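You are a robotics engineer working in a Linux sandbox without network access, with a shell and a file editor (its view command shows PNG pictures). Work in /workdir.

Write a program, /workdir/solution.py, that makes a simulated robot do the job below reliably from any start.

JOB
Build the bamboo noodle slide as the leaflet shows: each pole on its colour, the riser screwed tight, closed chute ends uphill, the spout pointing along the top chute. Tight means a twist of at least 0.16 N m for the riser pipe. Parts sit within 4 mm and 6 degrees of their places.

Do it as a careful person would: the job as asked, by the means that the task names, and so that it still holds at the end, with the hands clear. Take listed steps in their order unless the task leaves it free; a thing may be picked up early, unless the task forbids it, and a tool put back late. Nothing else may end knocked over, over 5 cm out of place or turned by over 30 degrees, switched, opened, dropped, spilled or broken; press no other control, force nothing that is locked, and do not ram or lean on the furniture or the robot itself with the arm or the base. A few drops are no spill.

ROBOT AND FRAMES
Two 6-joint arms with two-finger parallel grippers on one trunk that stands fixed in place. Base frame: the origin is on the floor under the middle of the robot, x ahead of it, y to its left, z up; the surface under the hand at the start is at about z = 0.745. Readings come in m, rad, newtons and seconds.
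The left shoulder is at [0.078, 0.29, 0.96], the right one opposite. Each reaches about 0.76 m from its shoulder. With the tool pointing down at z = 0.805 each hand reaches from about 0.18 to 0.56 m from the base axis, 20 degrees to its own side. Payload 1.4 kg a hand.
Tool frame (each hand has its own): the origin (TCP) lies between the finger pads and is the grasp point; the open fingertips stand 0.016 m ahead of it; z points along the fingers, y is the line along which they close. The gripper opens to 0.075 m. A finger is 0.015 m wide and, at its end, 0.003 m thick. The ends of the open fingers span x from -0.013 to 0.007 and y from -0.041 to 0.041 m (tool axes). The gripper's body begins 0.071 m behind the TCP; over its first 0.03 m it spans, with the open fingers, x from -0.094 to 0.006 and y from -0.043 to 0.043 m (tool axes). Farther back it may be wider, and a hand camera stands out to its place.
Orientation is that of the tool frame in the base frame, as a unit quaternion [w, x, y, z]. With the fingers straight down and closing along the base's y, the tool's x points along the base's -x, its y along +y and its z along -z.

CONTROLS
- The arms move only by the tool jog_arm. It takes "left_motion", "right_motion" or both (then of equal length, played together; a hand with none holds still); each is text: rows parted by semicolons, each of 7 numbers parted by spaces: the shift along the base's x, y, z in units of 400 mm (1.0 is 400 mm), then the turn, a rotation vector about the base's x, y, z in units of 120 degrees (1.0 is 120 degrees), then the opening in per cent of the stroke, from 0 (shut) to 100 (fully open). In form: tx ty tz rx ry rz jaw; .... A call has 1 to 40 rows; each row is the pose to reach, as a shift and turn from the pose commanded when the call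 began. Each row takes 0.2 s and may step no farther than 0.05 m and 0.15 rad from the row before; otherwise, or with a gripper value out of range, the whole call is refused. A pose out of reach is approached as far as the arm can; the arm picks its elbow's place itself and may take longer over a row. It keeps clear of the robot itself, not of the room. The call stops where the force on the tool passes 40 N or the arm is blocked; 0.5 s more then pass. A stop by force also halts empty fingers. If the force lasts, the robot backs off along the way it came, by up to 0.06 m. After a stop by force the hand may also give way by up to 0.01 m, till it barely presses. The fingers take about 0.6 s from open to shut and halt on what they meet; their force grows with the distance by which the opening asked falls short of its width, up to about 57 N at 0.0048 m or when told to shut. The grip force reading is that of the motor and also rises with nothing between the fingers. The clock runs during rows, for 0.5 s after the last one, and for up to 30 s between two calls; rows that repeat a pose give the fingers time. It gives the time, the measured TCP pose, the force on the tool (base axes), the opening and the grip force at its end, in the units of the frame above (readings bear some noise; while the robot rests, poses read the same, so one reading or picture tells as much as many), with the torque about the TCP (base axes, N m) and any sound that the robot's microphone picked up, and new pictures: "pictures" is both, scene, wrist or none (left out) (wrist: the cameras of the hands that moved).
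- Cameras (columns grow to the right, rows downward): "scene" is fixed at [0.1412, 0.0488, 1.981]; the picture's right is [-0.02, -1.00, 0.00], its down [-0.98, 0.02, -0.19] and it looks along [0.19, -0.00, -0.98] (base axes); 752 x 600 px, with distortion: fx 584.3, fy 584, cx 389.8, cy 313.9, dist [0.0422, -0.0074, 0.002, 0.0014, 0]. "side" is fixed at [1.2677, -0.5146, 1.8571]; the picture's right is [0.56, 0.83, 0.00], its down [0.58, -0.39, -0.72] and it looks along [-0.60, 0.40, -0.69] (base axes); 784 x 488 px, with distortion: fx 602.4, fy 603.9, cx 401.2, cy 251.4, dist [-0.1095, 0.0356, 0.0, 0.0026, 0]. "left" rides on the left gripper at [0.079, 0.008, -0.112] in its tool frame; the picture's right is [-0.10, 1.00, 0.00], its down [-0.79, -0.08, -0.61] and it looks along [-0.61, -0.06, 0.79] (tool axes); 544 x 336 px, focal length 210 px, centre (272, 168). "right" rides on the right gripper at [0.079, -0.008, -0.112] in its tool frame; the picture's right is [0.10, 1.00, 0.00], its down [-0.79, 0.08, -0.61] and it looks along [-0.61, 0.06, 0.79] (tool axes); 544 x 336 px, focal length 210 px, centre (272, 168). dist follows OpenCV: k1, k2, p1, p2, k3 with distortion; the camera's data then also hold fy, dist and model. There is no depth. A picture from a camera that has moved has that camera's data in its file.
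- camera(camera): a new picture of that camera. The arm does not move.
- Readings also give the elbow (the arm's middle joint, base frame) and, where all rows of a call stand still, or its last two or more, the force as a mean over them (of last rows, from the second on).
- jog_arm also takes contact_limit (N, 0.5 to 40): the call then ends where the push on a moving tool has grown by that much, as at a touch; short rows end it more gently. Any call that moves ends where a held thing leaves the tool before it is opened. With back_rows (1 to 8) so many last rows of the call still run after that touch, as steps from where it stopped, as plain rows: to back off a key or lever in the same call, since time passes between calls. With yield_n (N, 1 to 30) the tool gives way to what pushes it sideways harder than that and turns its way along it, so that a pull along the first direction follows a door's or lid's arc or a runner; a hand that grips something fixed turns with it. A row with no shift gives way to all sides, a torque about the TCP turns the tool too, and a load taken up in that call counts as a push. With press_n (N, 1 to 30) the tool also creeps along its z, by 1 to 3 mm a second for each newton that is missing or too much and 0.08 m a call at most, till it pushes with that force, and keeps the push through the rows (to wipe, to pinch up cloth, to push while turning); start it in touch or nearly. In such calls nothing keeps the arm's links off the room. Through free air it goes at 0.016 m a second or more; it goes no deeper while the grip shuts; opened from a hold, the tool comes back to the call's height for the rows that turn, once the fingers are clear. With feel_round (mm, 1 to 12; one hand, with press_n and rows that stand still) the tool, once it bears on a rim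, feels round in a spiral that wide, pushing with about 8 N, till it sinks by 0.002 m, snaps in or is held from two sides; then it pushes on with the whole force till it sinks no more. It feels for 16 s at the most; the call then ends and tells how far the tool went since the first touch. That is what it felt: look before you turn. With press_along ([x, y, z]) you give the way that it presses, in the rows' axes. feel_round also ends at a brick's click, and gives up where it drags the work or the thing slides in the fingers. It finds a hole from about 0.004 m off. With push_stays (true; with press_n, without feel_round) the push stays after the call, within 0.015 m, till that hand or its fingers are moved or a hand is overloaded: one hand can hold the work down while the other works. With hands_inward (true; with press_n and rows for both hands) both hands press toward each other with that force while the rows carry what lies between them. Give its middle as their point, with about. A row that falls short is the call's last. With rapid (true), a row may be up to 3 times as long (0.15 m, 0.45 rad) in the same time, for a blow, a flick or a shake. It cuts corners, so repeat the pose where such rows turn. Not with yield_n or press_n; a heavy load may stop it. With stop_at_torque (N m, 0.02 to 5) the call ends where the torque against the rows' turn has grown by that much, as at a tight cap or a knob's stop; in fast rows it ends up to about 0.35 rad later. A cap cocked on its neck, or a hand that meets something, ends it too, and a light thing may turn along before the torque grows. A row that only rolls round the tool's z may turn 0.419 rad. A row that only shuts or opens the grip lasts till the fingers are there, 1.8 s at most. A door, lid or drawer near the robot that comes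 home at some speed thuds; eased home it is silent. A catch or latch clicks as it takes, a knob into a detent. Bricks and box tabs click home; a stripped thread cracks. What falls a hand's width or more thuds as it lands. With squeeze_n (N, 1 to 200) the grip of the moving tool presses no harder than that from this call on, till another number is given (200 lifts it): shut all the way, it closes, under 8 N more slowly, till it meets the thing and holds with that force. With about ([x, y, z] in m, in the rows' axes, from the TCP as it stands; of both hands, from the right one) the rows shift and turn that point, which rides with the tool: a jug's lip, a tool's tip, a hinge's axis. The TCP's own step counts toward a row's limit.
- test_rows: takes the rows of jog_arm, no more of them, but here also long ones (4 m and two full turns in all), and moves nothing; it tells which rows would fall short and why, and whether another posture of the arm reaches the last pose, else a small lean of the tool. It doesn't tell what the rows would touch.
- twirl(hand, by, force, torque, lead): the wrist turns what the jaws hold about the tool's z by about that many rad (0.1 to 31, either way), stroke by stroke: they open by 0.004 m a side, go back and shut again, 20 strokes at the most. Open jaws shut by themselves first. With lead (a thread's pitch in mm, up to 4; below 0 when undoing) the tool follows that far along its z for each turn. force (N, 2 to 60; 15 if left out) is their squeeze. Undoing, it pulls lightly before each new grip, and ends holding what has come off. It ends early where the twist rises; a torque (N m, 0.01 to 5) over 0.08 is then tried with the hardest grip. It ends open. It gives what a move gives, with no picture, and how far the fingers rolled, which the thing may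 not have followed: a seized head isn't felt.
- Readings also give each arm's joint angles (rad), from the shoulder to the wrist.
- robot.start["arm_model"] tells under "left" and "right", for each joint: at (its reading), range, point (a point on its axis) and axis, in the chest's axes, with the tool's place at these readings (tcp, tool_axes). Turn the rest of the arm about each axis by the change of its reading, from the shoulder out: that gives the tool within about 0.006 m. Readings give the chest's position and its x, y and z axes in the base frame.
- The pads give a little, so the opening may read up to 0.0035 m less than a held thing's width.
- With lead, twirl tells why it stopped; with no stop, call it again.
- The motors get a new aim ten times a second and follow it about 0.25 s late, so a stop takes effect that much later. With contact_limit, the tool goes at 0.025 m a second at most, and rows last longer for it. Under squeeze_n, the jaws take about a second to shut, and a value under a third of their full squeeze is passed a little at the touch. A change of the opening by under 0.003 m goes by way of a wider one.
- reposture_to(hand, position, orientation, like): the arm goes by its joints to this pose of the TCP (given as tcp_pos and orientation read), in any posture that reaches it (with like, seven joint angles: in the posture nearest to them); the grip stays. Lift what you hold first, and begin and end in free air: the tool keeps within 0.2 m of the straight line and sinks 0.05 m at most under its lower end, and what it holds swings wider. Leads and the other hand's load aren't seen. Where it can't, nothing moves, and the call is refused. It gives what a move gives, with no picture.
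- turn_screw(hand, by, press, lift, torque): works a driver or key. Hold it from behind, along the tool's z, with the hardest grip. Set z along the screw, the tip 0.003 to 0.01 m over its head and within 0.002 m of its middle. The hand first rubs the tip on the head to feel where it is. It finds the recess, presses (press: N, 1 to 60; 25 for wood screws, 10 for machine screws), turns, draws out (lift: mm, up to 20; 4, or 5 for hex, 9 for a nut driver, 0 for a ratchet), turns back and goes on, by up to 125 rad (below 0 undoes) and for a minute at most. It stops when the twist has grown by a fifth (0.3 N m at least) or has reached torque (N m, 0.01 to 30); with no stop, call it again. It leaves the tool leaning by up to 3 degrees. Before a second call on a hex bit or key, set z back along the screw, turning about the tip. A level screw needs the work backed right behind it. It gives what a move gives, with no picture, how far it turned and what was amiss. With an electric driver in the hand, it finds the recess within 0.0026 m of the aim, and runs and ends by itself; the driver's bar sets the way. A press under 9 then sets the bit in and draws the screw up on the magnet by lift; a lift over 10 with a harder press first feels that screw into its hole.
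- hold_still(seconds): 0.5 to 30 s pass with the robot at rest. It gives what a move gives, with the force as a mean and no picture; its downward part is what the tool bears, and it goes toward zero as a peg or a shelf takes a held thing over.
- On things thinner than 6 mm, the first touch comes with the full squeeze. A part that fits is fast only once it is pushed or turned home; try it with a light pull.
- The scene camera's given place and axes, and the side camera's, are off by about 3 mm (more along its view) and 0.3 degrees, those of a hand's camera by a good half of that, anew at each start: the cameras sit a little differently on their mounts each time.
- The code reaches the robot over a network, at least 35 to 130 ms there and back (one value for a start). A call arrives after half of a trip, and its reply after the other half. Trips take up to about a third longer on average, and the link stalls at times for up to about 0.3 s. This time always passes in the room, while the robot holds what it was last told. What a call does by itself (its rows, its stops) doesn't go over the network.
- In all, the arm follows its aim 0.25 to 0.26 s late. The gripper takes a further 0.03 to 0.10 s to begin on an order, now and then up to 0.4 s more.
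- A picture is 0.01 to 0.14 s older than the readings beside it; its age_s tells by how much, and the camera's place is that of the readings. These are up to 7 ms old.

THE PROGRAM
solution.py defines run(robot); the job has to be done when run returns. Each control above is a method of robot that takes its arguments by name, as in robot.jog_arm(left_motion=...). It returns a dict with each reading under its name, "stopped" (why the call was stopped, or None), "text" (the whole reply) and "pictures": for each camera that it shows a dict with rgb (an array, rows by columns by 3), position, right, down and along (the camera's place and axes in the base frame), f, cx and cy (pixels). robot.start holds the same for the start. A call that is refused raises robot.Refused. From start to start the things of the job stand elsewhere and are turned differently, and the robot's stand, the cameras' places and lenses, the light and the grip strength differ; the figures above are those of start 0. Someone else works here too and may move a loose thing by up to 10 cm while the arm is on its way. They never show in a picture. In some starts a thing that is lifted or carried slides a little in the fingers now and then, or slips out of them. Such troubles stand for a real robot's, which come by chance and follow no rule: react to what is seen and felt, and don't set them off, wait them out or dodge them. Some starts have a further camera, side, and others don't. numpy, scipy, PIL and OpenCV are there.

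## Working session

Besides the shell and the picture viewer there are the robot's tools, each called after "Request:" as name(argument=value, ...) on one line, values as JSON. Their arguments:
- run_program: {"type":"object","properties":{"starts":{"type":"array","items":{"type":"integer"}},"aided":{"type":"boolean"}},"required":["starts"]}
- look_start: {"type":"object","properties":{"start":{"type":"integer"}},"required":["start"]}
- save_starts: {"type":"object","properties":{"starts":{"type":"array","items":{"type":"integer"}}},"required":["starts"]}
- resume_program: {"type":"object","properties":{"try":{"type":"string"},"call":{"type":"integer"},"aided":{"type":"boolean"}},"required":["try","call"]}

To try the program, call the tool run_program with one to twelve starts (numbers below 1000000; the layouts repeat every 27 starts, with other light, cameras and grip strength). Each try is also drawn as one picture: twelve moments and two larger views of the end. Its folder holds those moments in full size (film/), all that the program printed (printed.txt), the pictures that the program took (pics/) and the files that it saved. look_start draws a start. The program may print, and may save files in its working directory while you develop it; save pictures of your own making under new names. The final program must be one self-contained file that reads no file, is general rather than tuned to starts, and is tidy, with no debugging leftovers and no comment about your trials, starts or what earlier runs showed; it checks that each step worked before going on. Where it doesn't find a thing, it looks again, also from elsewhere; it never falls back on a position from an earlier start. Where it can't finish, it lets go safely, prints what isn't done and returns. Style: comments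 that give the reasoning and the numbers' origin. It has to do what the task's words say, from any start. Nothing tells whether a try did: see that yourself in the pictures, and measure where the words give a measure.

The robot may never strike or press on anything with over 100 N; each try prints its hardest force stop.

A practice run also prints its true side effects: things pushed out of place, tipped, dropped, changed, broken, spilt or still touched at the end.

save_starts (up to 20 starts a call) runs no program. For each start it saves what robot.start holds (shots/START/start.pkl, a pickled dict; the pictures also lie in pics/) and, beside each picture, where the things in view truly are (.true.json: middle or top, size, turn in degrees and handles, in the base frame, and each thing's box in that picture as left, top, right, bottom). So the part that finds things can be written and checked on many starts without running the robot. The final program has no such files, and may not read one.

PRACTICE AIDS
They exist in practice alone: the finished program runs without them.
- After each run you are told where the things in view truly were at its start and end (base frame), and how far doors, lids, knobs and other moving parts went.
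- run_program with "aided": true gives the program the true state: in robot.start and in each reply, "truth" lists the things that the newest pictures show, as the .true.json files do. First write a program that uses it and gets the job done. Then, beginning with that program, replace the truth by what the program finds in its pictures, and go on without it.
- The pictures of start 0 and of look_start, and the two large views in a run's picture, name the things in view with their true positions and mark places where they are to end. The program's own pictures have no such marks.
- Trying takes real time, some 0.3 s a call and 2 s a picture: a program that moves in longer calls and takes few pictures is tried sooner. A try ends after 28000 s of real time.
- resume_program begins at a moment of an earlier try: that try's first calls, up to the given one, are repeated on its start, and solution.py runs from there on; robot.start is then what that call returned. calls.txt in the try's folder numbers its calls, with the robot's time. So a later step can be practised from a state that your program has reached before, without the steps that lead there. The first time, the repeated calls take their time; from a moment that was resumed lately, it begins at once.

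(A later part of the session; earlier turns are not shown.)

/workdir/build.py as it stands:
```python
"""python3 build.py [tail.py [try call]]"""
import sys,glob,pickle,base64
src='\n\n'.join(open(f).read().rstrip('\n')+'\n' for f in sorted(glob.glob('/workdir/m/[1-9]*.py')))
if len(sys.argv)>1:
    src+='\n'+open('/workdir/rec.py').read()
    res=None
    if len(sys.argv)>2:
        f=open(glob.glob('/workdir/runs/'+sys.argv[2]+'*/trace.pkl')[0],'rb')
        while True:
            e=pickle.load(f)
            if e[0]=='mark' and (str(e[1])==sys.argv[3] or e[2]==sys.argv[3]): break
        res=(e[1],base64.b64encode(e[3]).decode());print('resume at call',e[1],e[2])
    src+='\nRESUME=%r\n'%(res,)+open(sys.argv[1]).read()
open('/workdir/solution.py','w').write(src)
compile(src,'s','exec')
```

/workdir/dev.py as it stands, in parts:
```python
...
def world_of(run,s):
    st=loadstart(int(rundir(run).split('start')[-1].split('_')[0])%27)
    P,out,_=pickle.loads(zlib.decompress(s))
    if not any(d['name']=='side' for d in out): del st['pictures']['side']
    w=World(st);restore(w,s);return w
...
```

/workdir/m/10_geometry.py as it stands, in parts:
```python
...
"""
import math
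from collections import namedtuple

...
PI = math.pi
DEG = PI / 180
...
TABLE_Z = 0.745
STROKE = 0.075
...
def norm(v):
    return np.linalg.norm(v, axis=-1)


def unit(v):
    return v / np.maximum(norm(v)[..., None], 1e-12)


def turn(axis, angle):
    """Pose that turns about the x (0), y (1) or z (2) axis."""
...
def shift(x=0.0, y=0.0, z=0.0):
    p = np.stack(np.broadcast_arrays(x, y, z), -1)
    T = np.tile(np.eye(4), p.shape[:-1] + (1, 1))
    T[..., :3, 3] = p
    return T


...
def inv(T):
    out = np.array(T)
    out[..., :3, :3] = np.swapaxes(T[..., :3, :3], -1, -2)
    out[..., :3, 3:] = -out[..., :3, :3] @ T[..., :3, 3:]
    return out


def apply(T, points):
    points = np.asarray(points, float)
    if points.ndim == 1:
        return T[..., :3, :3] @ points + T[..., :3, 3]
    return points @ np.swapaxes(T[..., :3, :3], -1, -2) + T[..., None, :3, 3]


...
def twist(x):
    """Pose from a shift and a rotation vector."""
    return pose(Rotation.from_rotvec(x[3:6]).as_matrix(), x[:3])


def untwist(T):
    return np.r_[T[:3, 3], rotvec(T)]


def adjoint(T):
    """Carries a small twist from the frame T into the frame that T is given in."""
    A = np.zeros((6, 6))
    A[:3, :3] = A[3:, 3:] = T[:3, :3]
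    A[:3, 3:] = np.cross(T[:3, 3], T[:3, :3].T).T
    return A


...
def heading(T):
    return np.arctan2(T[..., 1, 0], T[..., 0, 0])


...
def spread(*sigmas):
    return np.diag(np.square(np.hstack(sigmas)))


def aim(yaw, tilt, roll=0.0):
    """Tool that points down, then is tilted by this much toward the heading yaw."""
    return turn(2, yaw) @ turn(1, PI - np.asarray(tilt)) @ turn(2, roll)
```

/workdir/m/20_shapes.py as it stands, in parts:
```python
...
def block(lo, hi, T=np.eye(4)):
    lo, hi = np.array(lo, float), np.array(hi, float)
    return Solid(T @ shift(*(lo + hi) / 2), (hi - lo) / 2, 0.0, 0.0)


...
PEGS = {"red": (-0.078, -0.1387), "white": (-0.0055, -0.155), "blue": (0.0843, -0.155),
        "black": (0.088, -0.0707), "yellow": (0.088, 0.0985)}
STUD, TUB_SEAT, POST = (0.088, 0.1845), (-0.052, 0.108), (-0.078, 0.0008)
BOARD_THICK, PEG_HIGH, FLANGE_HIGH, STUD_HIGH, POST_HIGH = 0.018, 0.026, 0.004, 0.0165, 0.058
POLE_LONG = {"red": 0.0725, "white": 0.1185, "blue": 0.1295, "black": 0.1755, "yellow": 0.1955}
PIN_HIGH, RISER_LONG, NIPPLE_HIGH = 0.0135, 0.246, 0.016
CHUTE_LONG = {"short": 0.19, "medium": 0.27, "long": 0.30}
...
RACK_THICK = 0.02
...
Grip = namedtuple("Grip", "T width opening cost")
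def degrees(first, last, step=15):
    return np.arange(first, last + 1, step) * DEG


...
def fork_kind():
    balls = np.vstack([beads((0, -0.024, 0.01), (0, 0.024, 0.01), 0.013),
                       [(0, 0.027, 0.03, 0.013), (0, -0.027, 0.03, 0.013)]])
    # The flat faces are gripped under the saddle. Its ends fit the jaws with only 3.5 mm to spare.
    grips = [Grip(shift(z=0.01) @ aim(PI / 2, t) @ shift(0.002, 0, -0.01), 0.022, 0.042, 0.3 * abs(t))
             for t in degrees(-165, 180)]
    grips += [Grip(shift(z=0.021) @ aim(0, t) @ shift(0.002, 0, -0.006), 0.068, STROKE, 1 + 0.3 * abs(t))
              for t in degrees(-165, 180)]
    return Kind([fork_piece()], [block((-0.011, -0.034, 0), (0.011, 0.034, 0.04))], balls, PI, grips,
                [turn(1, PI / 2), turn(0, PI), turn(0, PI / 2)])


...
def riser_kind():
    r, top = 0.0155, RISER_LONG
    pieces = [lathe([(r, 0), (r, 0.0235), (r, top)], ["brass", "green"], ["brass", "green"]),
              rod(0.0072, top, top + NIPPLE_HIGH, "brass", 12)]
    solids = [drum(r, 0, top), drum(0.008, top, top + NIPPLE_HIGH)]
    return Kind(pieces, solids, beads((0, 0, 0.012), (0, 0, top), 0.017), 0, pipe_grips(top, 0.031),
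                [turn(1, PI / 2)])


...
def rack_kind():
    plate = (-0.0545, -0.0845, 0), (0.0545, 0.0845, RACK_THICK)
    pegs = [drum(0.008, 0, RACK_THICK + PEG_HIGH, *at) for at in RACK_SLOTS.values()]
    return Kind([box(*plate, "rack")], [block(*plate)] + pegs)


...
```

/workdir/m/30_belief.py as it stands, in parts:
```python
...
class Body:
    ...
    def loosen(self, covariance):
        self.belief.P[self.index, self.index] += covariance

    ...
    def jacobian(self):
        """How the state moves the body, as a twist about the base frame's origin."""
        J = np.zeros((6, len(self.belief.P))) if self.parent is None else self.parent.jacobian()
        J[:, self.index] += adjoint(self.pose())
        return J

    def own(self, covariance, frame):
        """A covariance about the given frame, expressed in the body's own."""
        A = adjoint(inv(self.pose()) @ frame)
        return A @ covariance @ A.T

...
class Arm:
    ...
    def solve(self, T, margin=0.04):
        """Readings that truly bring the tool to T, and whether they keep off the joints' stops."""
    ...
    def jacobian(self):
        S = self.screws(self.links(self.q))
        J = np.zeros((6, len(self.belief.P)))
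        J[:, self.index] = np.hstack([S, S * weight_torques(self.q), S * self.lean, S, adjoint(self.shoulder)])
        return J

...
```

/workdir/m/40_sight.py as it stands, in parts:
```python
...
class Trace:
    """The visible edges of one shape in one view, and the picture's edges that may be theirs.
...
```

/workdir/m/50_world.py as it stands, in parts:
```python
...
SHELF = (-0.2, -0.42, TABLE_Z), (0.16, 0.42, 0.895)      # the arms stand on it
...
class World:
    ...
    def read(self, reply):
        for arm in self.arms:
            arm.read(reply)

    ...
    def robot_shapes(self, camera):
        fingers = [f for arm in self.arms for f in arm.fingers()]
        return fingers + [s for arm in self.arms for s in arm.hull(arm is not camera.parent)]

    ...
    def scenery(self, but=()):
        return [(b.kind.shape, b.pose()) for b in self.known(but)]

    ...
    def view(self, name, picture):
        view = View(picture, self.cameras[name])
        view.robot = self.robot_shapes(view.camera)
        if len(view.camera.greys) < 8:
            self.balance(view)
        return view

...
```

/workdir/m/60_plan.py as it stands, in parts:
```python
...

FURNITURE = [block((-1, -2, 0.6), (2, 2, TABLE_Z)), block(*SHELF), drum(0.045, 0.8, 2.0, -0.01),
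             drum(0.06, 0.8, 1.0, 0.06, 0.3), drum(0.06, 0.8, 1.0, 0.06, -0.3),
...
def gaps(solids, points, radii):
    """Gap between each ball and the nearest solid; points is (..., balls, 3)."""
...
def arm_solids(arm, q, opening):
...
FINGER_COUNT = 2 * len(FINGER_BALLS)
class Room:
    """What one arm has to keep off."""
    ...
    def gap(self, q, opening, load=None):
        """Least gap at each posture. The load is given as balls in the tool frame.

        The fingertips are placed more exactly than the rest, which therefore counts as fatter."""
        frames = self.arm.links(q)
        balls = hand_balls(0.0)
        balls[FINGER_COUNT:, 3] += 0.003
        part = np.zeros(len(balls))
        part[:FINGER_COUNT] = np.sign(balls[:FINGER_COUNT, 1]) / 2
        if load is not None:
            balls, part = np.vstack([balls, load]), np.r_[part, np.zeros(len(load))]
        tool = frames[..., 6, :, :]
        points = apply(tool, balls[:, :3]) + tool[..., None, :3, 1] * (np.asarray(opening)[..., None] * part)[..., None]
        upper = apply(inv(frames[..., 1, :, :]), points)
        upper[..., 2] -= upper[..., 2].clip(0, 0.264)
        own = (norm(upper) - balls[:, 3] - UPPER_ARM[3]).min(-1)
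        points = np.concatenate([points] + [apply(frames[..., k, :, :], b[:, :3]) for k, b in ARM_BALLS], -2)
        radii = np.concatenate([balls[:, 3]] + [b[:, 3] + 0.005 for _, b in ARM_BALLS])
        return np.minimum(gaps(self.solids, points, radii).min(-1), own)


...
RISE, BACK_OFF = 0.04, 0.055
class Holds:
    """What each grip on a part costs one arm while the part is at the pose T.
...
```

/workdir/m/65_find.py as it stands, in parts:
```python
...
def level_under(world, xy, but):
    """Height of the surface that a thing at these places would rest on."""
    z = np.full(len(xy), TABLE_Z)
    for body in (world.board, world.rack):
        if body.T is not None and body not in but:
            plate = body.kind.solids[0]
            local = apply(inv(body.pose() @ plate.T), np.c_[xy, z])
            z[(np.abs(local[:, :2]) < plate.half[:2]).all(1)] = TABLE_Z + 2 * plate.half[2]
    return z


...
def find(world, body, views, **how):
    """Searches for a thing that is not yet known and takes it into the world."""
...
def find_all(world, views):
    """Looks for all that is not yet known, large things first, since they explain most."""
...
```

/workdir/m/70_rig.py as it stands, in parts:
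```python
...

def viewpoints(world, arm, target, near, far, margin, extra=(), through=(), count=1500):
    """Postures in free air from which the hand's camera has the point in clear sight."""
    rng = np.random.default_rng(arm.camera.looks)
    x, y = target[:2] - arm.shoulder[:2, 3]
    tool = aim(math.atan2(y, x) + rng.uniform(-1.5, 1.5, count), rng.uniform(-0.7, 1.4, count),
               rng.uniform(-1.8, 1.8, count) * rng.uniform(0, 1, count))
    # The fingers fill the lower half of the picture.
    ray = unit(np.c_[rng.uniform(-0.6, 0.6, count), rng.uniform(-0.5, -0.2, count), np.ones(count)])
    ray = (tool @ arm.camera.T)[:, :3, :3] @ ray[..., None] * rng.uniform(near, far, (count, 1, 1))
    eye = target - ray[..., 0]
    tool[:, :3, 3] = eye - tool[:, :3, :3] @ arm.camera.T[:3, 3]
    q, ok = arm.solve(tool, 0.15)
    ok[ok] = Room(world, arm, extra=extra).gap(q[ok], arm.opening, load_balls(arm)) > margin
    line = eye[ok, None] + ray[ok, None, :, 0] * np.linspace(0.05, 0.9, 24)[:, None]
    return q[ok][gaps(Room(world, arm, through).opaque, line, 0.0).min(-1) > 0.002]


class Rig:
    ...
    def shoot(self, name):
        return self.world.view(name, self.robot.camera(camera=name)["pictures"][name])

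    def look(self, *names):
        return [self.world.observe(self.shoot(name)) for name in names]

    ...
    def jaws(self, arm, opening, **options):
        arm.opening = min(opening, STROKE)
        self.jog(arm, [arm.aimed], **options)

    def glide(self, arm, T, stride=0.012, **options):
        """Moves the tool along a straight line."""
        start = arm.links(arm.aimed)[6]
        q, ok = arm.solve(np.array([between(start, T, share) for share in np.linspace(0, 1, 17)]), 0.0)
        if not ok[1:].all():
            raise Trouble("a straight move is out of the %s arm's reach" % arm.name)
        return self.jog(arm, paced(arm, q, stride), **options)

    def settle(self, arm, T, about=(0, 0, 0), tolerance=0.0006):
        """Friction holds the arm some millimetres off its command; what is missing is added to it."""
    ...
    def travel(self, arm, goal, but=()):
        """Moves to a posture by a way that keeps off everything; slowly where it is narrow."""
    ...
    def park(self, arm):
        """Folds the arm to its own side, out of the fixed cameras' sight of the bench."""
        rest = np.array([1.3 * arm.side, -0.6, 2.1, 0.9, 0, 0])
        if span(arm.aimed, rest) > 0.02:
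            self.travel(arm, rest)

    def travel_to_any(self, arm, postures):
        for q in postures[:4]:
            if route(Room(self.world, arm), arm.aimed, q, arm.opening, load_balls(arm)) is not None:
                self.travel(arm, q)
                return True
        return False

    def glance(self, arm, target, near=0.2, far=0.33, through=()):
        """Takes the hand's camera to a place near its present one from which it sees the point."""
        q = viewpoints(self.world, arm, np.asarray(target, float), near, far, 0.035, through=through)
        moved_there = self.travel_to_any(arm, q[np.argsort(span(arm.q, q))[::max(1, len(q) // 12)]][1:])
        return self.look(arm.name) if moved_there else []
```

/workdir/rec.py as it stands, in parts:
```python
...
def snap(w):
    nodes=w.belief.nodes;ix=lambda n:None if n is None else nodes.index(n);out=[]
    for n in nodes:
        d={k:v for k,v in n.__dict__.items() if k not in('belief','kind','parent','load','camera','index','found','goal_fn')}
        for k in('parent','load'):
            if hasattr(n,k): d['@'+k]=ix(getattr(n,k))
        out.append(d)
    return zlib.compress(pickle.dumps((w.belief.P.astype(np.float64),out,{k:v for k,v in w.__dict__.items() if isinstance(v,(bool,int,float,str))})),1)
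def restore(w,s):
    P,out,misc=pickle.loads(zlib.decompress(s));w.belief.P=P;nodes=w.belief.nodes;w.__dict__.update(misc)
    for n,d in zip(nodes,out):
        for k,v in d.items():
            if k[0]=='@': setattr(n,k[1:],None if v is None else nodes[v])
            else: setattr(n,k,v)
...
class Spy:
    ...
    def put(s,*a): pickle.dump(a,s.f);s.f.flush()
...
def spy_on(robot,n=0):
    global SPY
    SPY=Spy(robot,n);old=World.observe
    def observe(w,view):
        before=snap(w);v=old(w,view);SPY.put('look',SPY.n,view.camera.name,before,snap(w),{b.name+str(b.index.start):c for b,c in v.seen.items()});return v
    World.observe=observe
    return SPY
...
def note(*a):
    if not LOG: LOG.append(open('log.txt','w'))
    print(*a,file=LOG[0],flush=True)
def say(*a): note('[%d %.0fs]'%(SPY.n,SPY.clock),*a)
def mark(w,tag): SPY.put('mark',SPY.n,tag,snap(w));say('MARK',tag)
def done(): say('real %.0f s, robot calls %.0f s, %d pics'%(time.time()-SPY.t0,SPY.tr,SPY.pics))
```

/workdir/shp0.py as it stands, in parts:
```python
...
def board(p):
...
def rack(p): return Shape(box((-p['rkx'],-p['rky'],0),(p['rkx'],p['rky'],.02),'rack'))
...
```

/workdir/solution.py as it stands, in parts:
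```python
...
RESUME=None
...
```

View /workdir/v/m.png

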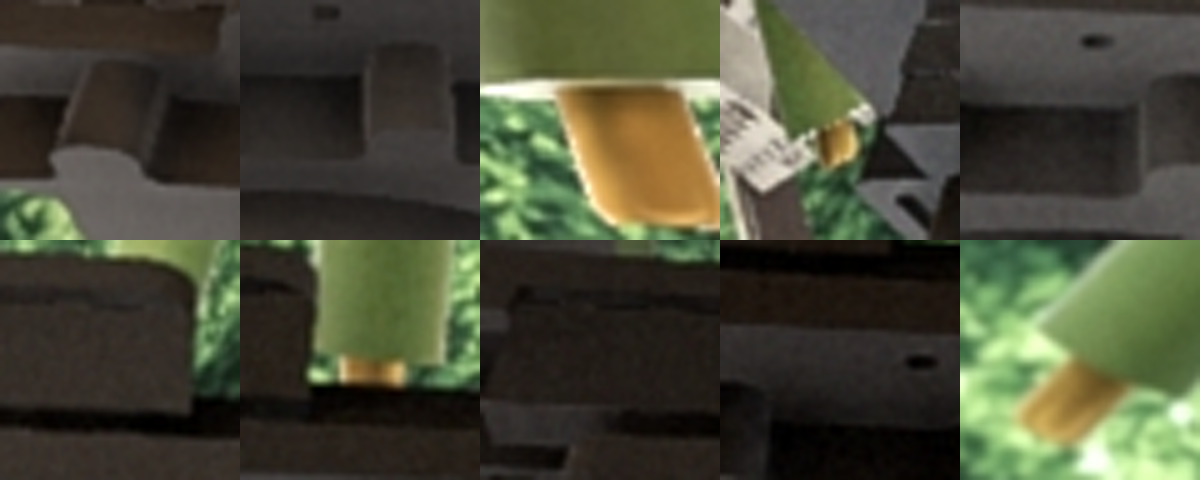

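```bash
cd /workdir && python3 - <<'E'
s=open('m/20_shapes.py').read()
s=s.replace("PIN_HIGH, RISER_LONG, NIPPLE_HIGH = 0.0135, 0.246, 0.016","PIN_HIGH, RISER_LONG, NIPPLE_HIGH = 0.0135, 0.26, 0.014")
s=s.replace("plate = (-0.0545, -0.0845, 0), (0.0545, 0.0845, RACK_THICK)","plate = (-0.054, -0.084, 0.002), (0.054, 0.084, RACK_THICK)")
s=s.replace('["brass", "green"], ["brass", "green"])','["brass", "green"], ["brass", "pith"])')
open('m/20_shapes.py','w').write(s)
s=open('m/65_find.py').read()
s=s.replace("= TABLE_Z + 2 * plate.half[2]","= (body.pose() @ plate.T)[2, 3] + plate.half[2]")
open('m/65_find.py','w').write(s)
s=open('m/50_world.py').read()
s=s.replace('''        view.robot = self.robot_shapes(view.camera)
        if len''','''        view.robot, view.camera.lens = self.robot_shapes(view.camera), view
        if len''')
s+='''
    def foresee(self, arm, q, bodies, A):
        """The variance of A times the state that would be left after a look from this posture."""
        camera, known, P = arm.camera, self.known(), self.belief.P
        now, arm.q = arm.q, q
        view = copy.copy(camera.lens)
        view.T, view.robot = camera.pose(), self.robot_shapes(camera)
        rays, moves = self.rays(view, self.scenery()), camera.jacobian()
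        arm.q = now
        for body in bodies:
            trace = Trace(rays, known.index(body), body.kind.shape, body.pose())
            if trace.count >= 8:
                JP = np.pad(adjoint(inv(view.T)) @ (body.jacobian() - moves), ((0, 1), (0, 0)))
                S, JP = JP @ P @ JP.T + trace.floor, JP @ P
                H = (trace.J.T * trace.weight * trace.telling / 2) @ trace.J
                P = P - JP.T @ np.linalg.solve(np.eye(7) + H @ S, H) @ JP
        return np.trace(A @ P @ A.T)
'''
open('m/50_world.py','w').write(s)
s=open('m/10_geometry.py').read()
s=s.replace("import math\n","import copy\nimport math\n")
open('m/10_geometry.py','w').write(s)
s=open('rec.py').read()
s=s.replace("'found','goal_fn')","'found','lens')")
open('rec.py','w').write(s)
s=open('m/70_rig.py').read()
s=s.replace('''def viewpoints(world, arm, target, near, far, margin, extra=(), through=(), count=1500):''','''def viewpoints(world, arm, target, near, far, margin, extra=(), through=(), steep=-0.2, count=2000):''')
s=s.replace('''    ok[ok] = Room(world, arm, extra=extra)''','''    ok &= unit(ray[..., 0])[:, 2] < -steep
    ok[ok] = Room(world, arm, extra=extra)''')
s=s.replace("near, far, 0.035, through=through)","near, far, 0.035, through=through, steep=0.5)")
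open('m/70_rig.py','w').write(s)
E
cat > m/75_hands.py <<'E'
# ---------------------------------------------------------------------------------------- handling

Hold = namedtuple("Hold", "arm grip copy way_in")


def hold_of(holds, g):
    c = holds.cost[:, g].argmin()
    return Hold(holds.arm, holds.grips[g], c, holds.way_in[c, g])


class Site:
    """Where a part belongs: a pose on a support, and how far it slides down into it."""

    def __init__(self, support, local, depth):
        self.support, self.local, self.depth = support, local, depth

    def pose(self):
        return self.local if self.support is None else self.support.pose() @ self.local

    def miss(self, part):
        """The part's pose in the site's frame."""
        return inv(self.pose()) @ part.pose()

    def doubt(self, part):
        """How the state moves the part against the site, as a twist about the part's foot."""
        J = part.jacobian() - (0 if self.support is None else self.support.jacobian())
        return adjoint(inv(part.pose())) @ J


class Hands(Rig):
    """Takes parts and puts them down."""

    def sight(self, arm):
        return self.look(arm.name, *self.fixed)

    def take(self, part, hold, squeeze=200):
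        world, arm, grip = self.world, hold.arm, hold.grip
        local = part.kind.copies[hold.copy] @ grip.T
        arm.opening = grip.opening
        self.travel(arm, arm.solve(shift(*hold.way_in) @ part.pose() @ local)[0])
        views = self.look(arm.name)
        say('pregrasp', part.name, views[0].seen.get(part))
        self.glide(arm, part.pose() @ local, contact_limit=12)
        self.look(arm.name)
        say('at', untwist(inv(part.pose() @ local) @ arm.pose()))
        self.settle(arm, part.pose() @ local, tolerance=0.001)
        say('at', untwist(inv(part.pose() @ local) @ arm.pose()), arm.force)
        lies = part.pose() @ part.kind.copies[hold.copy]
        self.jaws(arm, 0.0, squeeze_n=squeeze)
        say('shut', arm.width, grip.width, arm.force, self.reply[arm.name + '_grip_force'])
        # Shutting centres the part and squares it to the pads; along the pads it stays as it was.
        off = untwist(inv(arm.pose()) @ lies @ grip.T) * [1, 0, 1, 0, 1, 0]
        part.put(arm, arm.pose() @ twist(off) @ inv(grip.T), np.zeros((6, 6)))
        part.loosen(part.own(spread(0.0012, 0.0004, 0.0012, 0.015, 0.035, 0.025), arm.pose()))
        arm.load, arm.grip = part, grip
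        self.glide(arm, shift(z=RISE) @ arm.pose())
        v = self.sight(arm)
        say('lifted', arm.width, arm.force, untwist(part.T @ grip.T), [x.seen.get(part) for x in v])

    def watch(self, arm, part, site, extra=()):
        """Brings this arm's camera to where it best tells how the part stands to its site."""
        world = self.world
        target = apply(site.pose(), (0, 0, site.depth))
        bodies = [b for b in (part, site.support) if b]
        q = viewpoints(world, arm, target, 0.13, 0.3, 0.03, extra, bodies)[:14]
        A = site.doubt(part) * np.array([1, 1, 0.5, 0.03, 0.03, 0.03 * bool(part.kind.period)])[:, None]
        left = np.array([world.foresee(arm, posture, bodies, A) for posture in q])
        say('watch', len(q), np.sqrt(np.sort(left)[:3]), np.sqrt(np.trace(A @ world.belief.P @ A.T)))
        return self.travel_to_any(arm, q[np.argsort(left)])

    def hover(self, part, site, hold, above=0.005):
        world, arm = self.world, hold.arm
        other, copy_ = world.other(arm), part.kind.copies[hold.copy]

        def tool(height):
            return shift(z=height) @ site.pose() @ copy_ @ inv(part.T)

        self.travel(arm, arm.solve(tool(max(RISE, site.depth + 0.02)))[0])
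        self.sight(arm)
        self.glide(arm, tool(site.depth + above + 0.004))
        later = [s for T in (tool(0), shift(*hold.way_in) @ tool(0)) for s in arm_solids(arm, arm.solve(T)[0], hold.grip.opening)]
        eyes = [arm.name] + [other.name] * self.watch(other, part, site, later)
        for _ in range(3):
            v = self.look(*eyes)
            m = site.miss(part)
            A = site.doubt(part)
            say('hover', m[:3, 3] * 1e3, m[:2, 2] / DEG, np.sqrt(np.diag(A @ world.belief.P @ A.T))[:3] * 1e3, [x.seen.get(part) for x in v])
            if norm(m[:2, 3]) < 0.0008:
                break
            self.settle(arm, tool(site.depth + above), part.T[:3, 3])
        return tool, eyes

    def release(self, part, site, hold):
        arm = hold.arm
        at = part.pose()
        self.jaws(arm, hold.grip.opening)
        arm.load = None
        if not part.kind.period:
            at = at @ turn(2, -heading(inv(site.pose()) @ at))
        part.put(site.support, at, spread([0.0015] * 3, 0.02, 0.02, 0.03 * bool(part.kind.period)))
        self.look(arm.name)
        self.glide(arm, shift(*hold.way_in) @ arm.pose())
E
cat > x/common.py <<'E'
def survey(rig):
    w=rig.world
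    for arm in w.arms: rig.park(arm)
    find(w,w.board,[rig.shoot('scene')],area=((0.2, -0.25), (0.55, 0.4)))
    V=rig.look(*rig.fixed);mark(w,'parked')
    find_all(w,V);say([b.name for b in w.things if b.T is None])
    V=rig.look(*rig.fixed)
    L,R=w.arms
    B=w.board.pose();K=w.rack.pose()
    for arm,ts in((L,[apply(B,(0,0.1,0.02)),apply(B,(0.05,0.4,0.02)),apply(B,(0.22,0.25,0.02)),apply(B,(0.2,0,0.02))]),(R,[apply(B,(0,-0.1,0.02)),apply(K,(-.2,0,.04)),apply(K,(0,-.14,.03)),apply(K,(.11,0,.03)),apply(K,(0.05,.14,.03))])):
        for t in ts:
            v=rig.glance(arm,t,far=.4);V+=v;say(arm.name,len(v),arm.errors[:6].round(3))
        rig.park(arm)
    find_all(w,V);say([b.name for b in w.things if b.T is None]);w.surveying=False;mark(w,'surveyed')
def begin(robot,cls):
    if RESUME:
        spy=spy_on(robot,RESUME[0])
        st=dict(robot.start);st['pictures']={c:robot.camera(camera=c)['pictures'][c] for c in ('scene','right','left','side')}
        spy.start=st;rig=cls(spy);restore(rig.world,base64.b64decode(RESUME[1]))
        for c in st['pictures']: rig.world.view(c,st['pictures'][c])
        return rig
    rig=cls(spy_on(robot));survey(rig);return rig
def direct(w,part,site):
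    best=None
    for arm in w.arms:
        a,b=Holds(w,arm,part,part.pose()),Holds(w,arm,part,site.pose());c=a.best+b.best;g=c.argmin()
        say('plan',part.name,arm.name,a.best.min().round(2),b.best.min().round(2),c[g].round(2))
        if np.isfinite(c[g]) and(best is None or c[g]<best[0]): best=(c[g],hold_of(a,g),hold_of(b,g))
    return best
E
cat > x/e1.py <<'E'
import traceback
def lower(rig,part,site,hold,squeeze=200,a=None):
    w=rig.world;arm=hold.arm
    tool,eyes=rig.hover(part,site,hold);mark(w,'hover '+part.name)
    f0=arm.force
    for h in (site.depth-.006,0,-.004,-.008):
        if h<0 or h>0.001 or h==0:
            st=rig.glide(arm,tool(h),contact_limit=10);m=site.miss(part)
            say('  down',round(h,4),m[:3,3]*1e3,m[:2,2]/DEG,arm.force,st)
            if st: break
    rig.look(*eyes);m=site.miss(part);say('  seen',m[:3,3]*1e3,m[:2,2]/DEG)
    rig.release(part,site,hold)
    v=rig.look(*eyes,*rig.fixed);m=site.miss(part);say('RESULT',part.name,m[:3,3]*1e3,m[:2,2]/DEG,heading(m)/DEG,[x.seen.get(part) for x in v])
def run(robot):
    rig=begin(robot,Hands);w=rig.world
    try:
        jobs=[(w.poles[c],Site(w.board,shift(*PEGS[c]),PEG_HIGH),200) for c in('red','blue')]
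        jobs+=[(None,Site(w.poles['blue'],shift(z=POLE_LONG['blue']),PIN_HIGH),200),(w.tub,Site(w.board,shift(*TUB_SEAT),.0085),200),(w.strainer,Site(w.tub,shift(z=.03),.018),30)]
        for part,site,sq in jobs:
            try:
                for arm in w.arms: rig.park(arm)
                if part is None:
                    c=[(direct(w,f,site),f) for f in w.forks];p,part=min([x for x in c if x[0]],key=lambda x:x[0][0])
                else: p=direct(w,part,site)
                if not p: continue
                mark(w,'take '+part.name);say(p[1].arm.name,p[1].grip.T[:3,2:].T)
                rig.take(part,p[1],sq);lower(rig,part,site,p[2])
            except Trouble: note(traceback.format_exc())
        for arm in w.arms: rig.park(arm)
    finally: done()
E
sed -i "s#src+='\\\\nRESUME=%r\\\\n'%(res,)+open#src+='\\\\nRESUME=%r\\\\n'%(res,)+open('/workdir/x/common.py').read()+open#" build.py; grep RESUME build.py; python3 build.py x/e1.py
cat > t.py <<'E'
exec(open('dev.py').read());exec(open('x/common.py').read());say=print
run='008_start0';m=[e for e in trace(run) if e[0]=='mark' and e[2]=='surveyed'][0];w=world_of(run,m[3]);w.surveying=False
for part,site in [(w.poles[c],Site(w.board,shift(*PEGS[c]),PEG_HIGH)) for c in PEGS]+[(w.riser,Site(w.board,shift(*STUD,.004),.01)),(w.tub,Site(w.board,shift(*TUB_SEAT),.0085)),(w.strainer,Site(w.board,shift(*TUB_SEAT,.03),.018))]+[(f,Site(w.board,shift(*PEGS['blue'],POLE_LONG['blue']),PIN_HIGH)) for f in w.forks]:
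    t=time.time();p=direct(w,part,site);print('   ',round(time.time()-t,2),p and (p[1].grip.T[:3,2:].T.round(2).tolist(),p[1].way_in,p[2].way_in))
E
python3 t.py
```

```text
    src+='\nRESUME=%r\n'%(res,)+open('/workdir/x/common.py').read()+open(sys.argv[1]).read()
plan red pole left inf 0.07 inf
plan red pole right 0.31 0.07 0.38
    0.05 ([[0.71, 0.0, -0.71], [-0.0, 0.0, 0.06]], array([-0.0386,  0.0012,  0.0392]), array([0.   , 0.   , 0.055]))
plan white pole left 0.24 0.02 0.32
plan white pole right 0.07 0.02 0.09
    0.08 ([[0.71, 0.0, -0.71], [-0.0, 0.0, 0.11]], array([-0.0371,  0.0112,  0.039 ]), array([0.   , 0.   , 0.055]))
plan blue pole left 0.05 0.02 0.07
plan blue pole right 0.05 0.02 0.07
    0.1 ([[0.71, 0.0, -0.71], [-0.0, 0.0, 0.12]], array([-0.0371,  0.0111,  0.039 ]), array([-0.039 , -0.001 ,  0.0388]))
plan black pole left 0.83 0.02 1.37
plan black pole right 0.08 0.02 0.1
    0.1 ([[0.71, 0.0, -0.71], [-0.0, 0.0, 0.16]], array([-0.0206, -0.0331,  0.0388]), array([-0.039 , -0.001 ,  0.0388]))
plan yellow pole left 0.11 0.02 0.18
plan yellow pole right 0.16 0.06 0.23
    0.09 ([[0.87, 0.0, -0.5], [-0.0, 0.0, 0.18]], array([-0.0225,  0.042 ,  0.0274]), array([-0.0477, -0.0012,  0.0274]))
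plan riser left 0.1 0.02 0.21
plan riser right 0.02 0.14 0.29
    0.1 ([[0.97, 0.0, -0.26], [-0.0, 0.0, 0.25]], array([-0.0362,  0.0386,  0.015 ]), array([-0.0532, -0.0013,  0.0141]))
plan tub left 0.07 0.04 0.11
plan tub right 0.04 0.37 0.78
    0.06 ([[0.0, 0.0, -1.0], [-0.0, 0.06, 0.04]], array([-0.0001, -0.    ,  0.055 ]), array([-0.0002, -0.    ,  0.055 ]))
plan strainer left 0.22 0.0 0.22
plan strainer right inf 0.36 inf
    0.05 ([[0.0, 0.0, -1.0], [-0.0, 0.06, 0.02]], array([ 0.0001, -0.0006,  0.055 ]), array([-0.0002, -0.    ,  0.055 ]))
plan fork left inf 0.08 inf
plan fork right inf 0.08 inf
    0.02 None
plan fork left 0.98 0.08 1.56
plan fork right 0.96 0.08 1.54
    0.03 ([[0.5, 0.0, -0.87], [-0.0, 0.0, 0.03]], array([-0.0275, -0.0007,  0.0477]), array([-0.0276, -0.0007,  0.0475]))
plan fork left 0.86 0.08 1.52
plan fork right 1.17 0.08 1.78
    0.03 ([[0.5, 0.0, -0.87], [-0.0, 0.0, 0.03]], array([-0.0276,  0.0007,  0.0476]), array([-0.0276, -0.0007,  0.0475]))
plan fork left inf 0.08 inf
plan fork right 0.96 0.08 1.54
    0.03 ([[0.5, 0.0, -0.87], [-0.0, 0.0, 0.03]], array([-0.0275, -0.0006,  0.0476]), array([-0.0276, -0.0007,  0.0475]))
plan fork left inf 0.08 inf
plan fork right 0.85 0.08 2.12
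    0.02 ([[0.5, 0.0, -0.87], [-0.0, 0.0, 0.03]], array([ 0.0044, -0.0271,  0.0477]), array([-0.0276, -0.0007,  0.0475]))
```

```bash
cd /workdir && python3 - <<'E'
s=open('m/20_shapes.py').read()
s=s.replace('''    grips = [Grip(shift(z=0.01) @ aim(PI / 2, t) @ shift(0.002, 0, -0.01), 0.022, 0.042, 0.3 * abs(t))
             for t in degrees(-165, 180)]''','''    grips = [Grip(shift(z=0.0095 + 0.007 * abs(math.sin(t))) @ aim(PI / 2, t) @ shift(0.002, 0, -0.01),
                  0.022, 0.04, 0.3 * abs(t)) for t in degrees(-165, 180)]''')
s=s.replace("0.068, STROKE, 1 + 0.3 * abs(t))","0.068, STROKE, 2 + 0.3 * abs(t))")
open('m/20_shapes.py','w').write(s)
s=open('m/60_plan.py').read()
s=s.replace("FURNITURE = [block((-1, -2, 0.6), (2, 2, TABLE_Z)), block(*SHELF),","FURNITURE = [block(*SHELF),")
s=s.replace('''        return np.minimum(gaps(self.solids, points, radii).min(-1), own)''','''        # Heights are known best of all, so for the fingertips a gap to the bench counts threefold.
        over = points[..., 2] - radii - TABLE_Z
        over[..., :FINGER_COUNT] *= 3
        return np.minimum(np.minimum(gaps(self.solids, points, radii), over).min(-1), own)''')
open('m/60_plan.py','w').write(s)
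E
python3 t.py | tail -15; python3 build.py x/e1.py
```

```text
plan fork left inf 0.08 inf
plan fork right inf 0.08 inf
    0.02 None
plan fork left 1.21 0.08 2.29
plan fork right 1.19 0.08 2.27
    0.03 ([[0.5, 0.0, -0.87], [-0.0, 0.0, 0.03]], array([-0.0275, -0.0007,  0.0477]), array([-0.0276, -0.0007,  0.0475]))
plan fork left 0.17 0.08 0.39
plan fork right 1.67 0.08 2.11
    0.03 ([[0.0, 0.5, -0.87], [-0.0, -0.01, 0.02]], array([0.0005, 0.0276, 0.0476]), array([-0.0008,  0.0275,  0.0476]))
plan fork left inf 0.08 inf
plan fork right 0.21 0.08 0.41
    0.03 ([[0.0, 0.5, -0.87], [-0.0, -0.01, 0.02]], array([0.   , 0.   , 0.055]), array([ 0.0005, -0.0275,  0.0476]))
plan fork left inf 0.08 inf
plan fork right 1.14 0.08 3.07
    0.02 ([[0.5, 0.0, -0.87], [-0.0, 0.0, 0.03]], array([ 0.0044, -0.0271,  0.0477]), array([-0.0276, -0.0007,  0.0475]))
```

Request:
run_program(starts=[0])

```text
start 0: the program crashed; ended at 74 s after 36 calls; force stops 0; side effects: fl pole0 is still touched; picture: runs/009_start0/film.png
truly, at the start (base frame, m): slide board middle [0.337, 0.154, 0.803], turned -89.0 degrees; medium chute middle [0.321, 0.507, 0.757], turned -180.0 degrees; short chute middle [0.284, 0.43, 0.757], turned 180.0 degrees; long chute middle [0.385, 0.608, 0.757], turned -167.0 degrees; red banded pole middle [0.471, -0.193, 0.808], turned -92.0 degrees; chute fork middle [0.517, 0.091, 0.765], turned -1.0 degrees; blue banded pole middle [0.473, -0.133, 0.836], turned -92.0 degrees; chute fork middle [0.544, -0.011, 0.765], turned -179.0 degrees; white banded pole middle [0.47, -0.253, 0.831], turned -92.0 degrees; chute fork middle [0.46, -0.321, 0.765], turned 99.0 degrees; yellow banded pole middle [0.533, -0.135, 0.87], turned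 -92.0 degrees; chute fork middle [0.659, -0.133, 0.765], turned 151.0 degrees; black banded pole middle [0.53, -0.254, 0.859], turned -92.0 degrees; chute fork middle [0.379, -0.279, 0.765], turned 1.0 degrees; bamboo spout middle [0.258, -0.317, 0.762], turned -11.0 degrees; wooden tub middle [0.271, -0.165, 0.769], turned -93.0 degrees
truly, at the end (base frame, m): slide board middle [0.337, 0.154, 0.803], turned -89.0 degrees; medium chute middle [0.321, 0.507, 0.757], turned -180.0 degrees; short chute middle [0.284, 0.43, 0.757], turned 180.0 degrees; long chute middle [0.385, 0.608, 0.757], turned -167.0 degrees; red banded pole middle [0.471, -0.192, 0.842], turned -92.0 degrees; chute fork middle [0.517, 0.091, 0.765], turned -1.0 degrees; blue banded pole middle [0.473, -0.133, 0.836], turned -92.0 degrees; chute fork middle [0.544, -0.011, 0.765], turned -179.0 degrees; white banded pole middle [0.47, -0.253, 0.831], turned -92.0 degrees; chute fork middle [0.46, -0.321, 0.765], turned 99.0 degrees; yellow banded pole middle [0.533, -0.135, 0.87], turned -92.0 degrees; chute fork middle [0.659, -0.133, 0.765], turned 151.0 degrees; black banded pole middle [0.53, -0.254, 0.859], turned -92.0 degrees; chute fork middle [0.379, -0.279, 0.765], turned 1.0 degrees; bamboo spout middle [0.258, -0.317, 0.762], turned -11.0 degrees; wooden tub middle [0.271, -0.165, 0.769], turned -93.0 degrees
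Traceback (most recent call last):
  File "solution.py", line 1759, in run
    rig.take(part,p[1],sq);lower(rig,part,site,p[2])
    ~~~~~~~~^^^^^^^^^^^^^^
  File "solution.py", line 1600, in take
    v = self.sight(arm)
  File "solution.py", line 1577, in sight
    return self.look(arm.name, *self.fixed)
           ~~~~~~~~~^^^^^^^^^^^^^^^^^^^^^^^
  File "solution.py", line 1466, in look
    return [self.world.observe(self.shoot(name)) for name in names]
            ~~~~~~~~~~~~~~~~~~^^^^^^^^^^^^^^^^^^
  File "solution.py", line 1692, in observe
    before=snap(w);v=old(w,view);SPY.put('look',SPY.n,view.camera.name,before,snap(w),{b.name+str(b.index.start):c for b,c in v.seen.items()});return v
  File "solution.py", line 1657, in snap
    return zlib.compress(pickle.dumps((w.belief.P.astype(np.float64),out,{k:v for k,v in w.__dict__.items() if isinstance(v,(bool,int,float,str))})),1)
                         ~~~~~~~~~~~~^^^^^^^^^^^^^^^^^^^^^^^^^^^^^^^^^^^^^^^^^^^^^^^^^^^^^^^^^^^^^^^^^^^^^^^^^^^^^^^^^^^^^^^^^^^^^^^^^^^^^^^^^^^^^^^
_pickle.PicklingError: Can't pickle <class '<run_path>.Grip'>: import of module '<run_path>' failed
```

```bash
cd /workdir && sed -i "s/arm.load, arm.grip = part, grip/arm.load = part/" m/75_hands.py && tail -8 runs/009_start0/log.txt && python3 build.py x/e1.py 009_start0 surveyed
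```

```text
[28 60s] MARK take red pole
[28 60s] right [[ 0.7071  0.     -0.7071]
 [-0.0035  0.      0.0612]]
[30 66s] pregrasp red pole (np.float64(108.49826061162281), np.int64(126))
[32 69s] at [ 0.0021  0.001  -0.0017  0.0029  0.0018 -0.0029]
[33 70s] at [ 0.      0.0008  0.0002  0.0017  0.0005 -0.0025] [-2.  -1.1  1.5]
[34 72s] shut 0.0285 0.03 [-1.02  0.04  0.49] 56.5
[36 74s] real 81 s, robot calls 69 s, 17 pics
resume at call 28 surveyed
```

Request:
resume_program(try="009_start0", call=28)

```text
start 0: the program ran to its end; ended at 294 s after 184 calls; force stops 0; side effects: none; picture: runs/010_start0/film.png
truly, at the start (base frame, m): slide board middle [0.337, 0.154, 0.803], turned -89.0 degrees; medium chute middle [0.321, 0.507, 0.757], turned -180.0 degrees; short chute middle [0.284, 0.43, 0.757], turned 180.0 degrees; long chute middle [0.385, 0.608, 0.757], turned -167.0 degrees; red banded pole middle [0.471, -0.193, 0.808], turned -92.0 degrees; chute fork middle [0.517, 0.091, 0.765], turned -1.0 degrees; blue banded pole middle [0.473, -0.133, 0.836], turned -92.0 degrees; chute fork middle [0.544, -0.011, 0.765], turned -179.0 degrees; white banded pole middle [0.47, -0.253, 0.831], turned -92.0 degrees; chute fork middle [0.46, -0.321, 0.765], turned 99.0 degrees; yellow banded pole middle [0.533, -0.135, 0.87], turned -92.0 degrees; chute fork middle [0.659, -0.133, 0.765], turned 151.0 degrees; black banded pole middle [0.53, -0.254, 0.859], turned -92.0 degrees; chute fork middle [0.379, -0.279, 0.765], turned 1.0 degrees; bamboo spout middle [0.258, -0.317, 0.762], turned -11.0 degrees; wooden tub middle [0.271, -0.165, 0.769], turned -93.0 degrees
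truly, at the end (base frame, m): slide board middle [0.337, 0.154, 0.803], turned -89.0 degrees; medium chute middle [0.321, 0.507, 0.757], turned -180.0 degrees; short chute middle [0.284, 0.43, 0.757], turned 180.0 degrees; long chute middle [0.385, 0.608, 0.757], turned -167.0 degrees; red banded pole middle [0.27, 0.033, 0.808], turned -14.0 degrees; chute fork middle [0.517, 0.091, 0.765], turned -1.0 degrees; blue banded pole middle [0.435, 0.017, 0.836], turned -72.0 degrees; chute fork middle [0.544, -0.011, 0.765], turned -179.0 degrees; white banded pole middle [0.47, -0.253, 0.831], turned -92.0 degrees; chute fork middle [0.46, -0.321, 0.765], turned 99.0 degrees; yellow banded pole middle [0.533, -0.135, 0.87], turned -92.0 degrees; chute fork middle [0.659, -0.133, 0.765], turned 151.0 degrees; black banded pole middle [0.53, -0.254, 0.859], turned -92.0 degrees; chute fork middle [0.382, 0.03, 0.776], turned -13.0 degrees; bamboo spout middle [0.258, -0.317, 0.762], turned -11.0 degrees; wooden tub middle [0.276, 0.261, 0.789], turned -88.0 degrees
```

```bash
cd /workdir; sed -e 's/np.float64//g; s/np.int64//g' -E -e 's/([0-9]\.[0-9]{4})[0-9]+/\1/g' runs/010_start0/log.txt | cut -c1-230
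```

```text
[28 0s] plan red pole left inf 0.07 inf
[28 0s] plan red pole right 0.33 0.07 0.4
[28 0s] MARK take red pole
[28 0s] right [[ 0.7071  0.     -0.7071]
 [-0.0035  0.      0.0612]]
[30 66s] pregrasp red pole ((115.3636), (126))
[32 70s] at [ 0.0024  0.0009 -0.0015  0.0065  0.0033  0.0007]
[36 74s] at [ 0.0026 -0.0008  0.0005 -0.0006  0.0034 -0.0004] [ 1.1  0.7 -0.5]
[37 75s] shut 0.0288 0.03 [-1.18 -0.11  0.07] 56.6
[41 77s] lifted 0.0288 [-0.7  0.2 -1. ] [-0.0031 -0.0001 -0.0006 -0.0022  0.0066  0.0089] [((96.4074), (124)), None, ((11.5178), (22))]
[46 85s] watch 14 [0.0006 0.0007 0.0007] 0.0008
[49 91s] hover [-0.4953 -3.3298 35.6107] [-0.3451  0.3224] [0.3163 0.2482 0.2425] [((93.4025), (124)), ((129.0904), (224))]
[55 95s] hover [-0.9155  0.936  30.6264] [ 0.0612 -0.1903] [0.2729 0.2199 0.219 ] [((90.4448), (125)), ((127.6136), (207))]
[60 98s] hover [-0.0781 -0.2659 31.4686] [-0.0781  0.0048] [0.2448 0.2038 0.2003] [((95.3612), (125)), ((123.1270), (208))]
[60 98s] MARK hover red pole
[61 100s]   down 0.02 [ 3.2019  3.8992 27.0252] [-0.6103 -0.7036] [-0.4 -0.3  2.5] None
[62 102s]   down 0 [13.7049 16.2815 17.652 ] [-2.8318 -3.2191] [0.7 1.6 1.6] None
[63 103s]   down -0.004 [13.8808 16.6423 13.2892] [-3.0878 -3.3073] [0.6 1.3 2.3] None
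[64 104s]   down -0.008 [14.0548 16.842   9.5785] [-3.0677 -3.4163] [1.6 1.7 1.8] None
[66 104s]   seen [14.6285 17.3829 10.2296] [-3.1723 -3.5673]
[73 108s] RESULT red pole [15.135  16.3193  7.0718] [-1.8893 -4.7644] -0.0877 [((104.0683), (150)), ((15.9835), (191)), ((1.1779), (16)), ((8.2608), (28))]
[76 122s] plan blue pole left 0.05 0.02 0.07
[76 122s] plan blue pole right 0.04 0.02 0.07
[76 122s] MARK take blue pole
[76 122s] right [[ 0.7071  0.     -0.7071]
 [-0.0035  0.      0.1182]]
[78 128s] pregrasp blue pole ((119.2877), (134))
[80 131s] at [-0.0008  0.0035 -0.0035  0.0099 -0.0029 -0.0071]
[84 135s] at [ 0.001  -0.0009  0.0001  0.0065  0.0052 -0.002 ] [-2.  -0.5 -1.2]
[85 136s] shut 0.0288 0.03 [0.55 0.13 0.16] 56.8
[89 139s] lifted 0.0288 [-0.3  0.3 -2. ] [-0.0005 -0.     -0.0006 -0.0053 -0.0144  0.014 ] [((104.7279), (147)), None, ((18.9571), (27))]
[94 144s] watch 14 [0.0007 0.0007 0.0007] 0.0010
[97 150s] hover [-3.1621 -3.9907 33.4273] [0.9324 0.5693] [0.3607 0.2633 0.2093] [((95.4051), (150)), ((110.3641), (134))]
[103 154s] hover [-1.2813 -1.2871 28.0828] [0.2029 0.2985] [0.2941 0.2392 0.1909] [((99.2602), (150)), ((116.7897), (138))]
[109 158s] hover [ 0.0364  0.2602 31.838 ] [-0.0365  0.1085] [0.2579 0.2208 0.1759] [((105.4826), (148)), ((110.7721), (135))]
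[109 158s] MARK hover blue pole
[110 159s]   down 0.02 [ 3.1939  2.8305 28.0386] [-0.7315 -0.5822] [0.6 0.8 0.8] None
[111 161s]   down 0 [14.2026 11.714  26.5618] [-3.069  -2.5131] [-0.3 -0.1  4.9] None
[112 162s]   down -0.004 [17.5345 15.0096 21.0058] [-3.4436 -2.8752] [1.3 0.9 2.9] None
[113 163s]   down -0.008 [18.3522 15.5548 11.3118] [-3.5687 -2.9993] [2.2 2.  1.2] None
[115 163s]   seen [17.9842 16.1552 11.601 ] [-3.4971 -2.9927]
[122 167s] RESULT blue pole [17.8189 16.7873  7.0368] [-5.1914 -2.2929] -0.1033 [((71.1910), (91)), ((40.6915), (185)), None, ((4.3285), (36))]
[124 179s] plan fork left inf 0.45 inf
[124 179s] plan fork right inf 0.49 inf
[124 179s] plan fork left 1.08 0.45 1.57
[124 179s] plan fork right inf 0.49 inf
[124 179s] plan fork left 0.19 0.45 0.85
[124 179s] plan fork right 1.83 0.49 3.01
[124 179s] plan fork left inf 0.45 inf
[124 179s] plan fork right 0.21 0.49 0.81
[124 179s] plan fork left inf 0.45 inf
[124 179s] plan fork right 1.14 0.49 3.14
[124 179s] MARK take fork
[124 179s] right [[ 0.      0.5    -0.866 ]
 [-0.     -0.0067  0.0207]]
[127 186s] pregrasp fork ((77.6187), (80))
[129 189s] at [-0.0053 -0.0036 -0.0076 -0.0076 -0.0194  0.0068]
[133 193s] at [ 0.0004 -0.0001 -0.     -0.0027  0.0032  0.0014] [ 0.  -1.6 -0.3]
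[134 194s] shut 0.0214 0.022 [-1.39  0.31 -0.09] 56.9
[138 196s] lifted 0.0214 [-1.2  0.3 -2.3] [-0.0004  0.      0.0001 -0.0011 -0.0046  0.0008] [((76.1114), (84)), ((9.2042), (10)), ((15.2900), (19))]
[143 204s] watch 14 [0.0009 0.001  0.001 ] 0.0018
[146 209s] hover [ 3.3383 -0.8437 26.646 ] [-0.0775  0.0401] [1.366  0.7379 0.7422] [((73.9858), (84)), ((43.8294), (48))]
[152 213s] hover [ 0.4767  0.195  16.4571] [0.2944 0.2001] [1.2916 0.6813 0.713 ] [((73.8089), (86)), ((43.6692), (51))]
[152 213s] MARK hover fork
[153 215s]   down 0.0075 [-0.1007  0.5265  9.4787] [0.0905 0.0708] [ 1.  -0.4  0.2] None
[154 216s]   down 0 [4.5435 3.7505 6.2917] [-1.1424 -0.7599] [3.1 2.  2.7] None
[155 217s]   down -0.004 [6.296  5.1671 6.2359] [-1.677  -1.1329] [2.  1.2 3. ] None
[156 218s]   down -0.008 [10.0414  8.2326  5.5047] [-2.6954 -1.9425] [2.3 1.1 4.2] None
[158 218s]   seen [10.0965  8.225   6.159 ] [-2.7065 -2.0302]
[165 222s] RESULT fork [10.1206  8.1063  6.7603] [-2.3897 -3.09  ] -0.2097 [((10.3134), (53)), ((7.5961), (68)), ((2.5111), (12)), ((1.8281), (26))]
[168 234s] plan tub left 0.03 0.04 0.11
[168 234s] plan tub right 0.0 0.37 0.73
[168 234s] MARK take tub
[168 234s] left [[ 0.     0.    -1.   ]
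 [-0.002  0.063  0.044]]
[170 242s] pregrasp tub ((137.2491), (182))
[172 245s] at [-0.0011 -0.0008 -0.0036  0.0034  0.001  -0.004 ]
[173 246s] at [-0.0002  0.0001  0.0006  0.0024  0.0021 -0.0021] [ 0.1 -1.2  0. ]
[174 247s] shut 0.0051 0.006 [ 1.57 -2.68  0.69] 56.7
[178 249s] lifted 0.0051 [ 0.1  0.3 -2.2] [-0.0011 -0.0001 -0.0009  0.0265 -0.0401 -0.0234] [((94.4253), (251)), ((26.2338), (39)), ((31.1097), (37))]
[183 260s] watch 5 [0.0005 0.0005 0.0005] 0.0007
[187 269s] hover [ 0.9635  0.3396 14.9778] [-0.181   0.0024] [0.2143 0.2134 0.2377] [((91.7655), (212)), ((148.3264), (376))]
[192 272s] hover [-0.0276  0.1217 13.1765] [ 0.1024 -0.0373] [0.1909 0.1914 0.2059] [((93.0872), (224)), ((155.7431), (379))]
[192 272s] MARK hover tub
[193 274s]   down 0.0025 [0.5826 0.1875 3.3257] [-0.1348 -0.0354] [-0.2  0.  -0.5] None
[194 275s]   down 0 [ 0.5581 -0.1184  2.8288] [-0.1276 -0.001 ] [-1.4  0.1  1.1] None
[195 276s]   down -0.004 [ 1.5095 -0.0608  1.7672] [-0.3369 -0.0041] [-0.5  0.6  3.6] None
[196 277s]   down -0.008 [1.9138 0.0893 0.6992] [-0.4116 -0.0204] [-1.   0.1  6.4] None
[198 277s]   seen [1.754  0.3583 1.2309] [-0.2308  0.0872]
[205 281s] RESULT tub [1.2289 0.193  1.5659] [0.1578 0.1913] -0.0008 [((138.5491), (167)), ((252.2603), (360)), ((29.3947), (30)), ((34.2316), (44))]
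[208 294s] plan strainer left 0.0 inf inf
[208 294s] plan strainer right inf inf inf
[208 294s] real 257 s, robot calls 239 s, 80 pics
```

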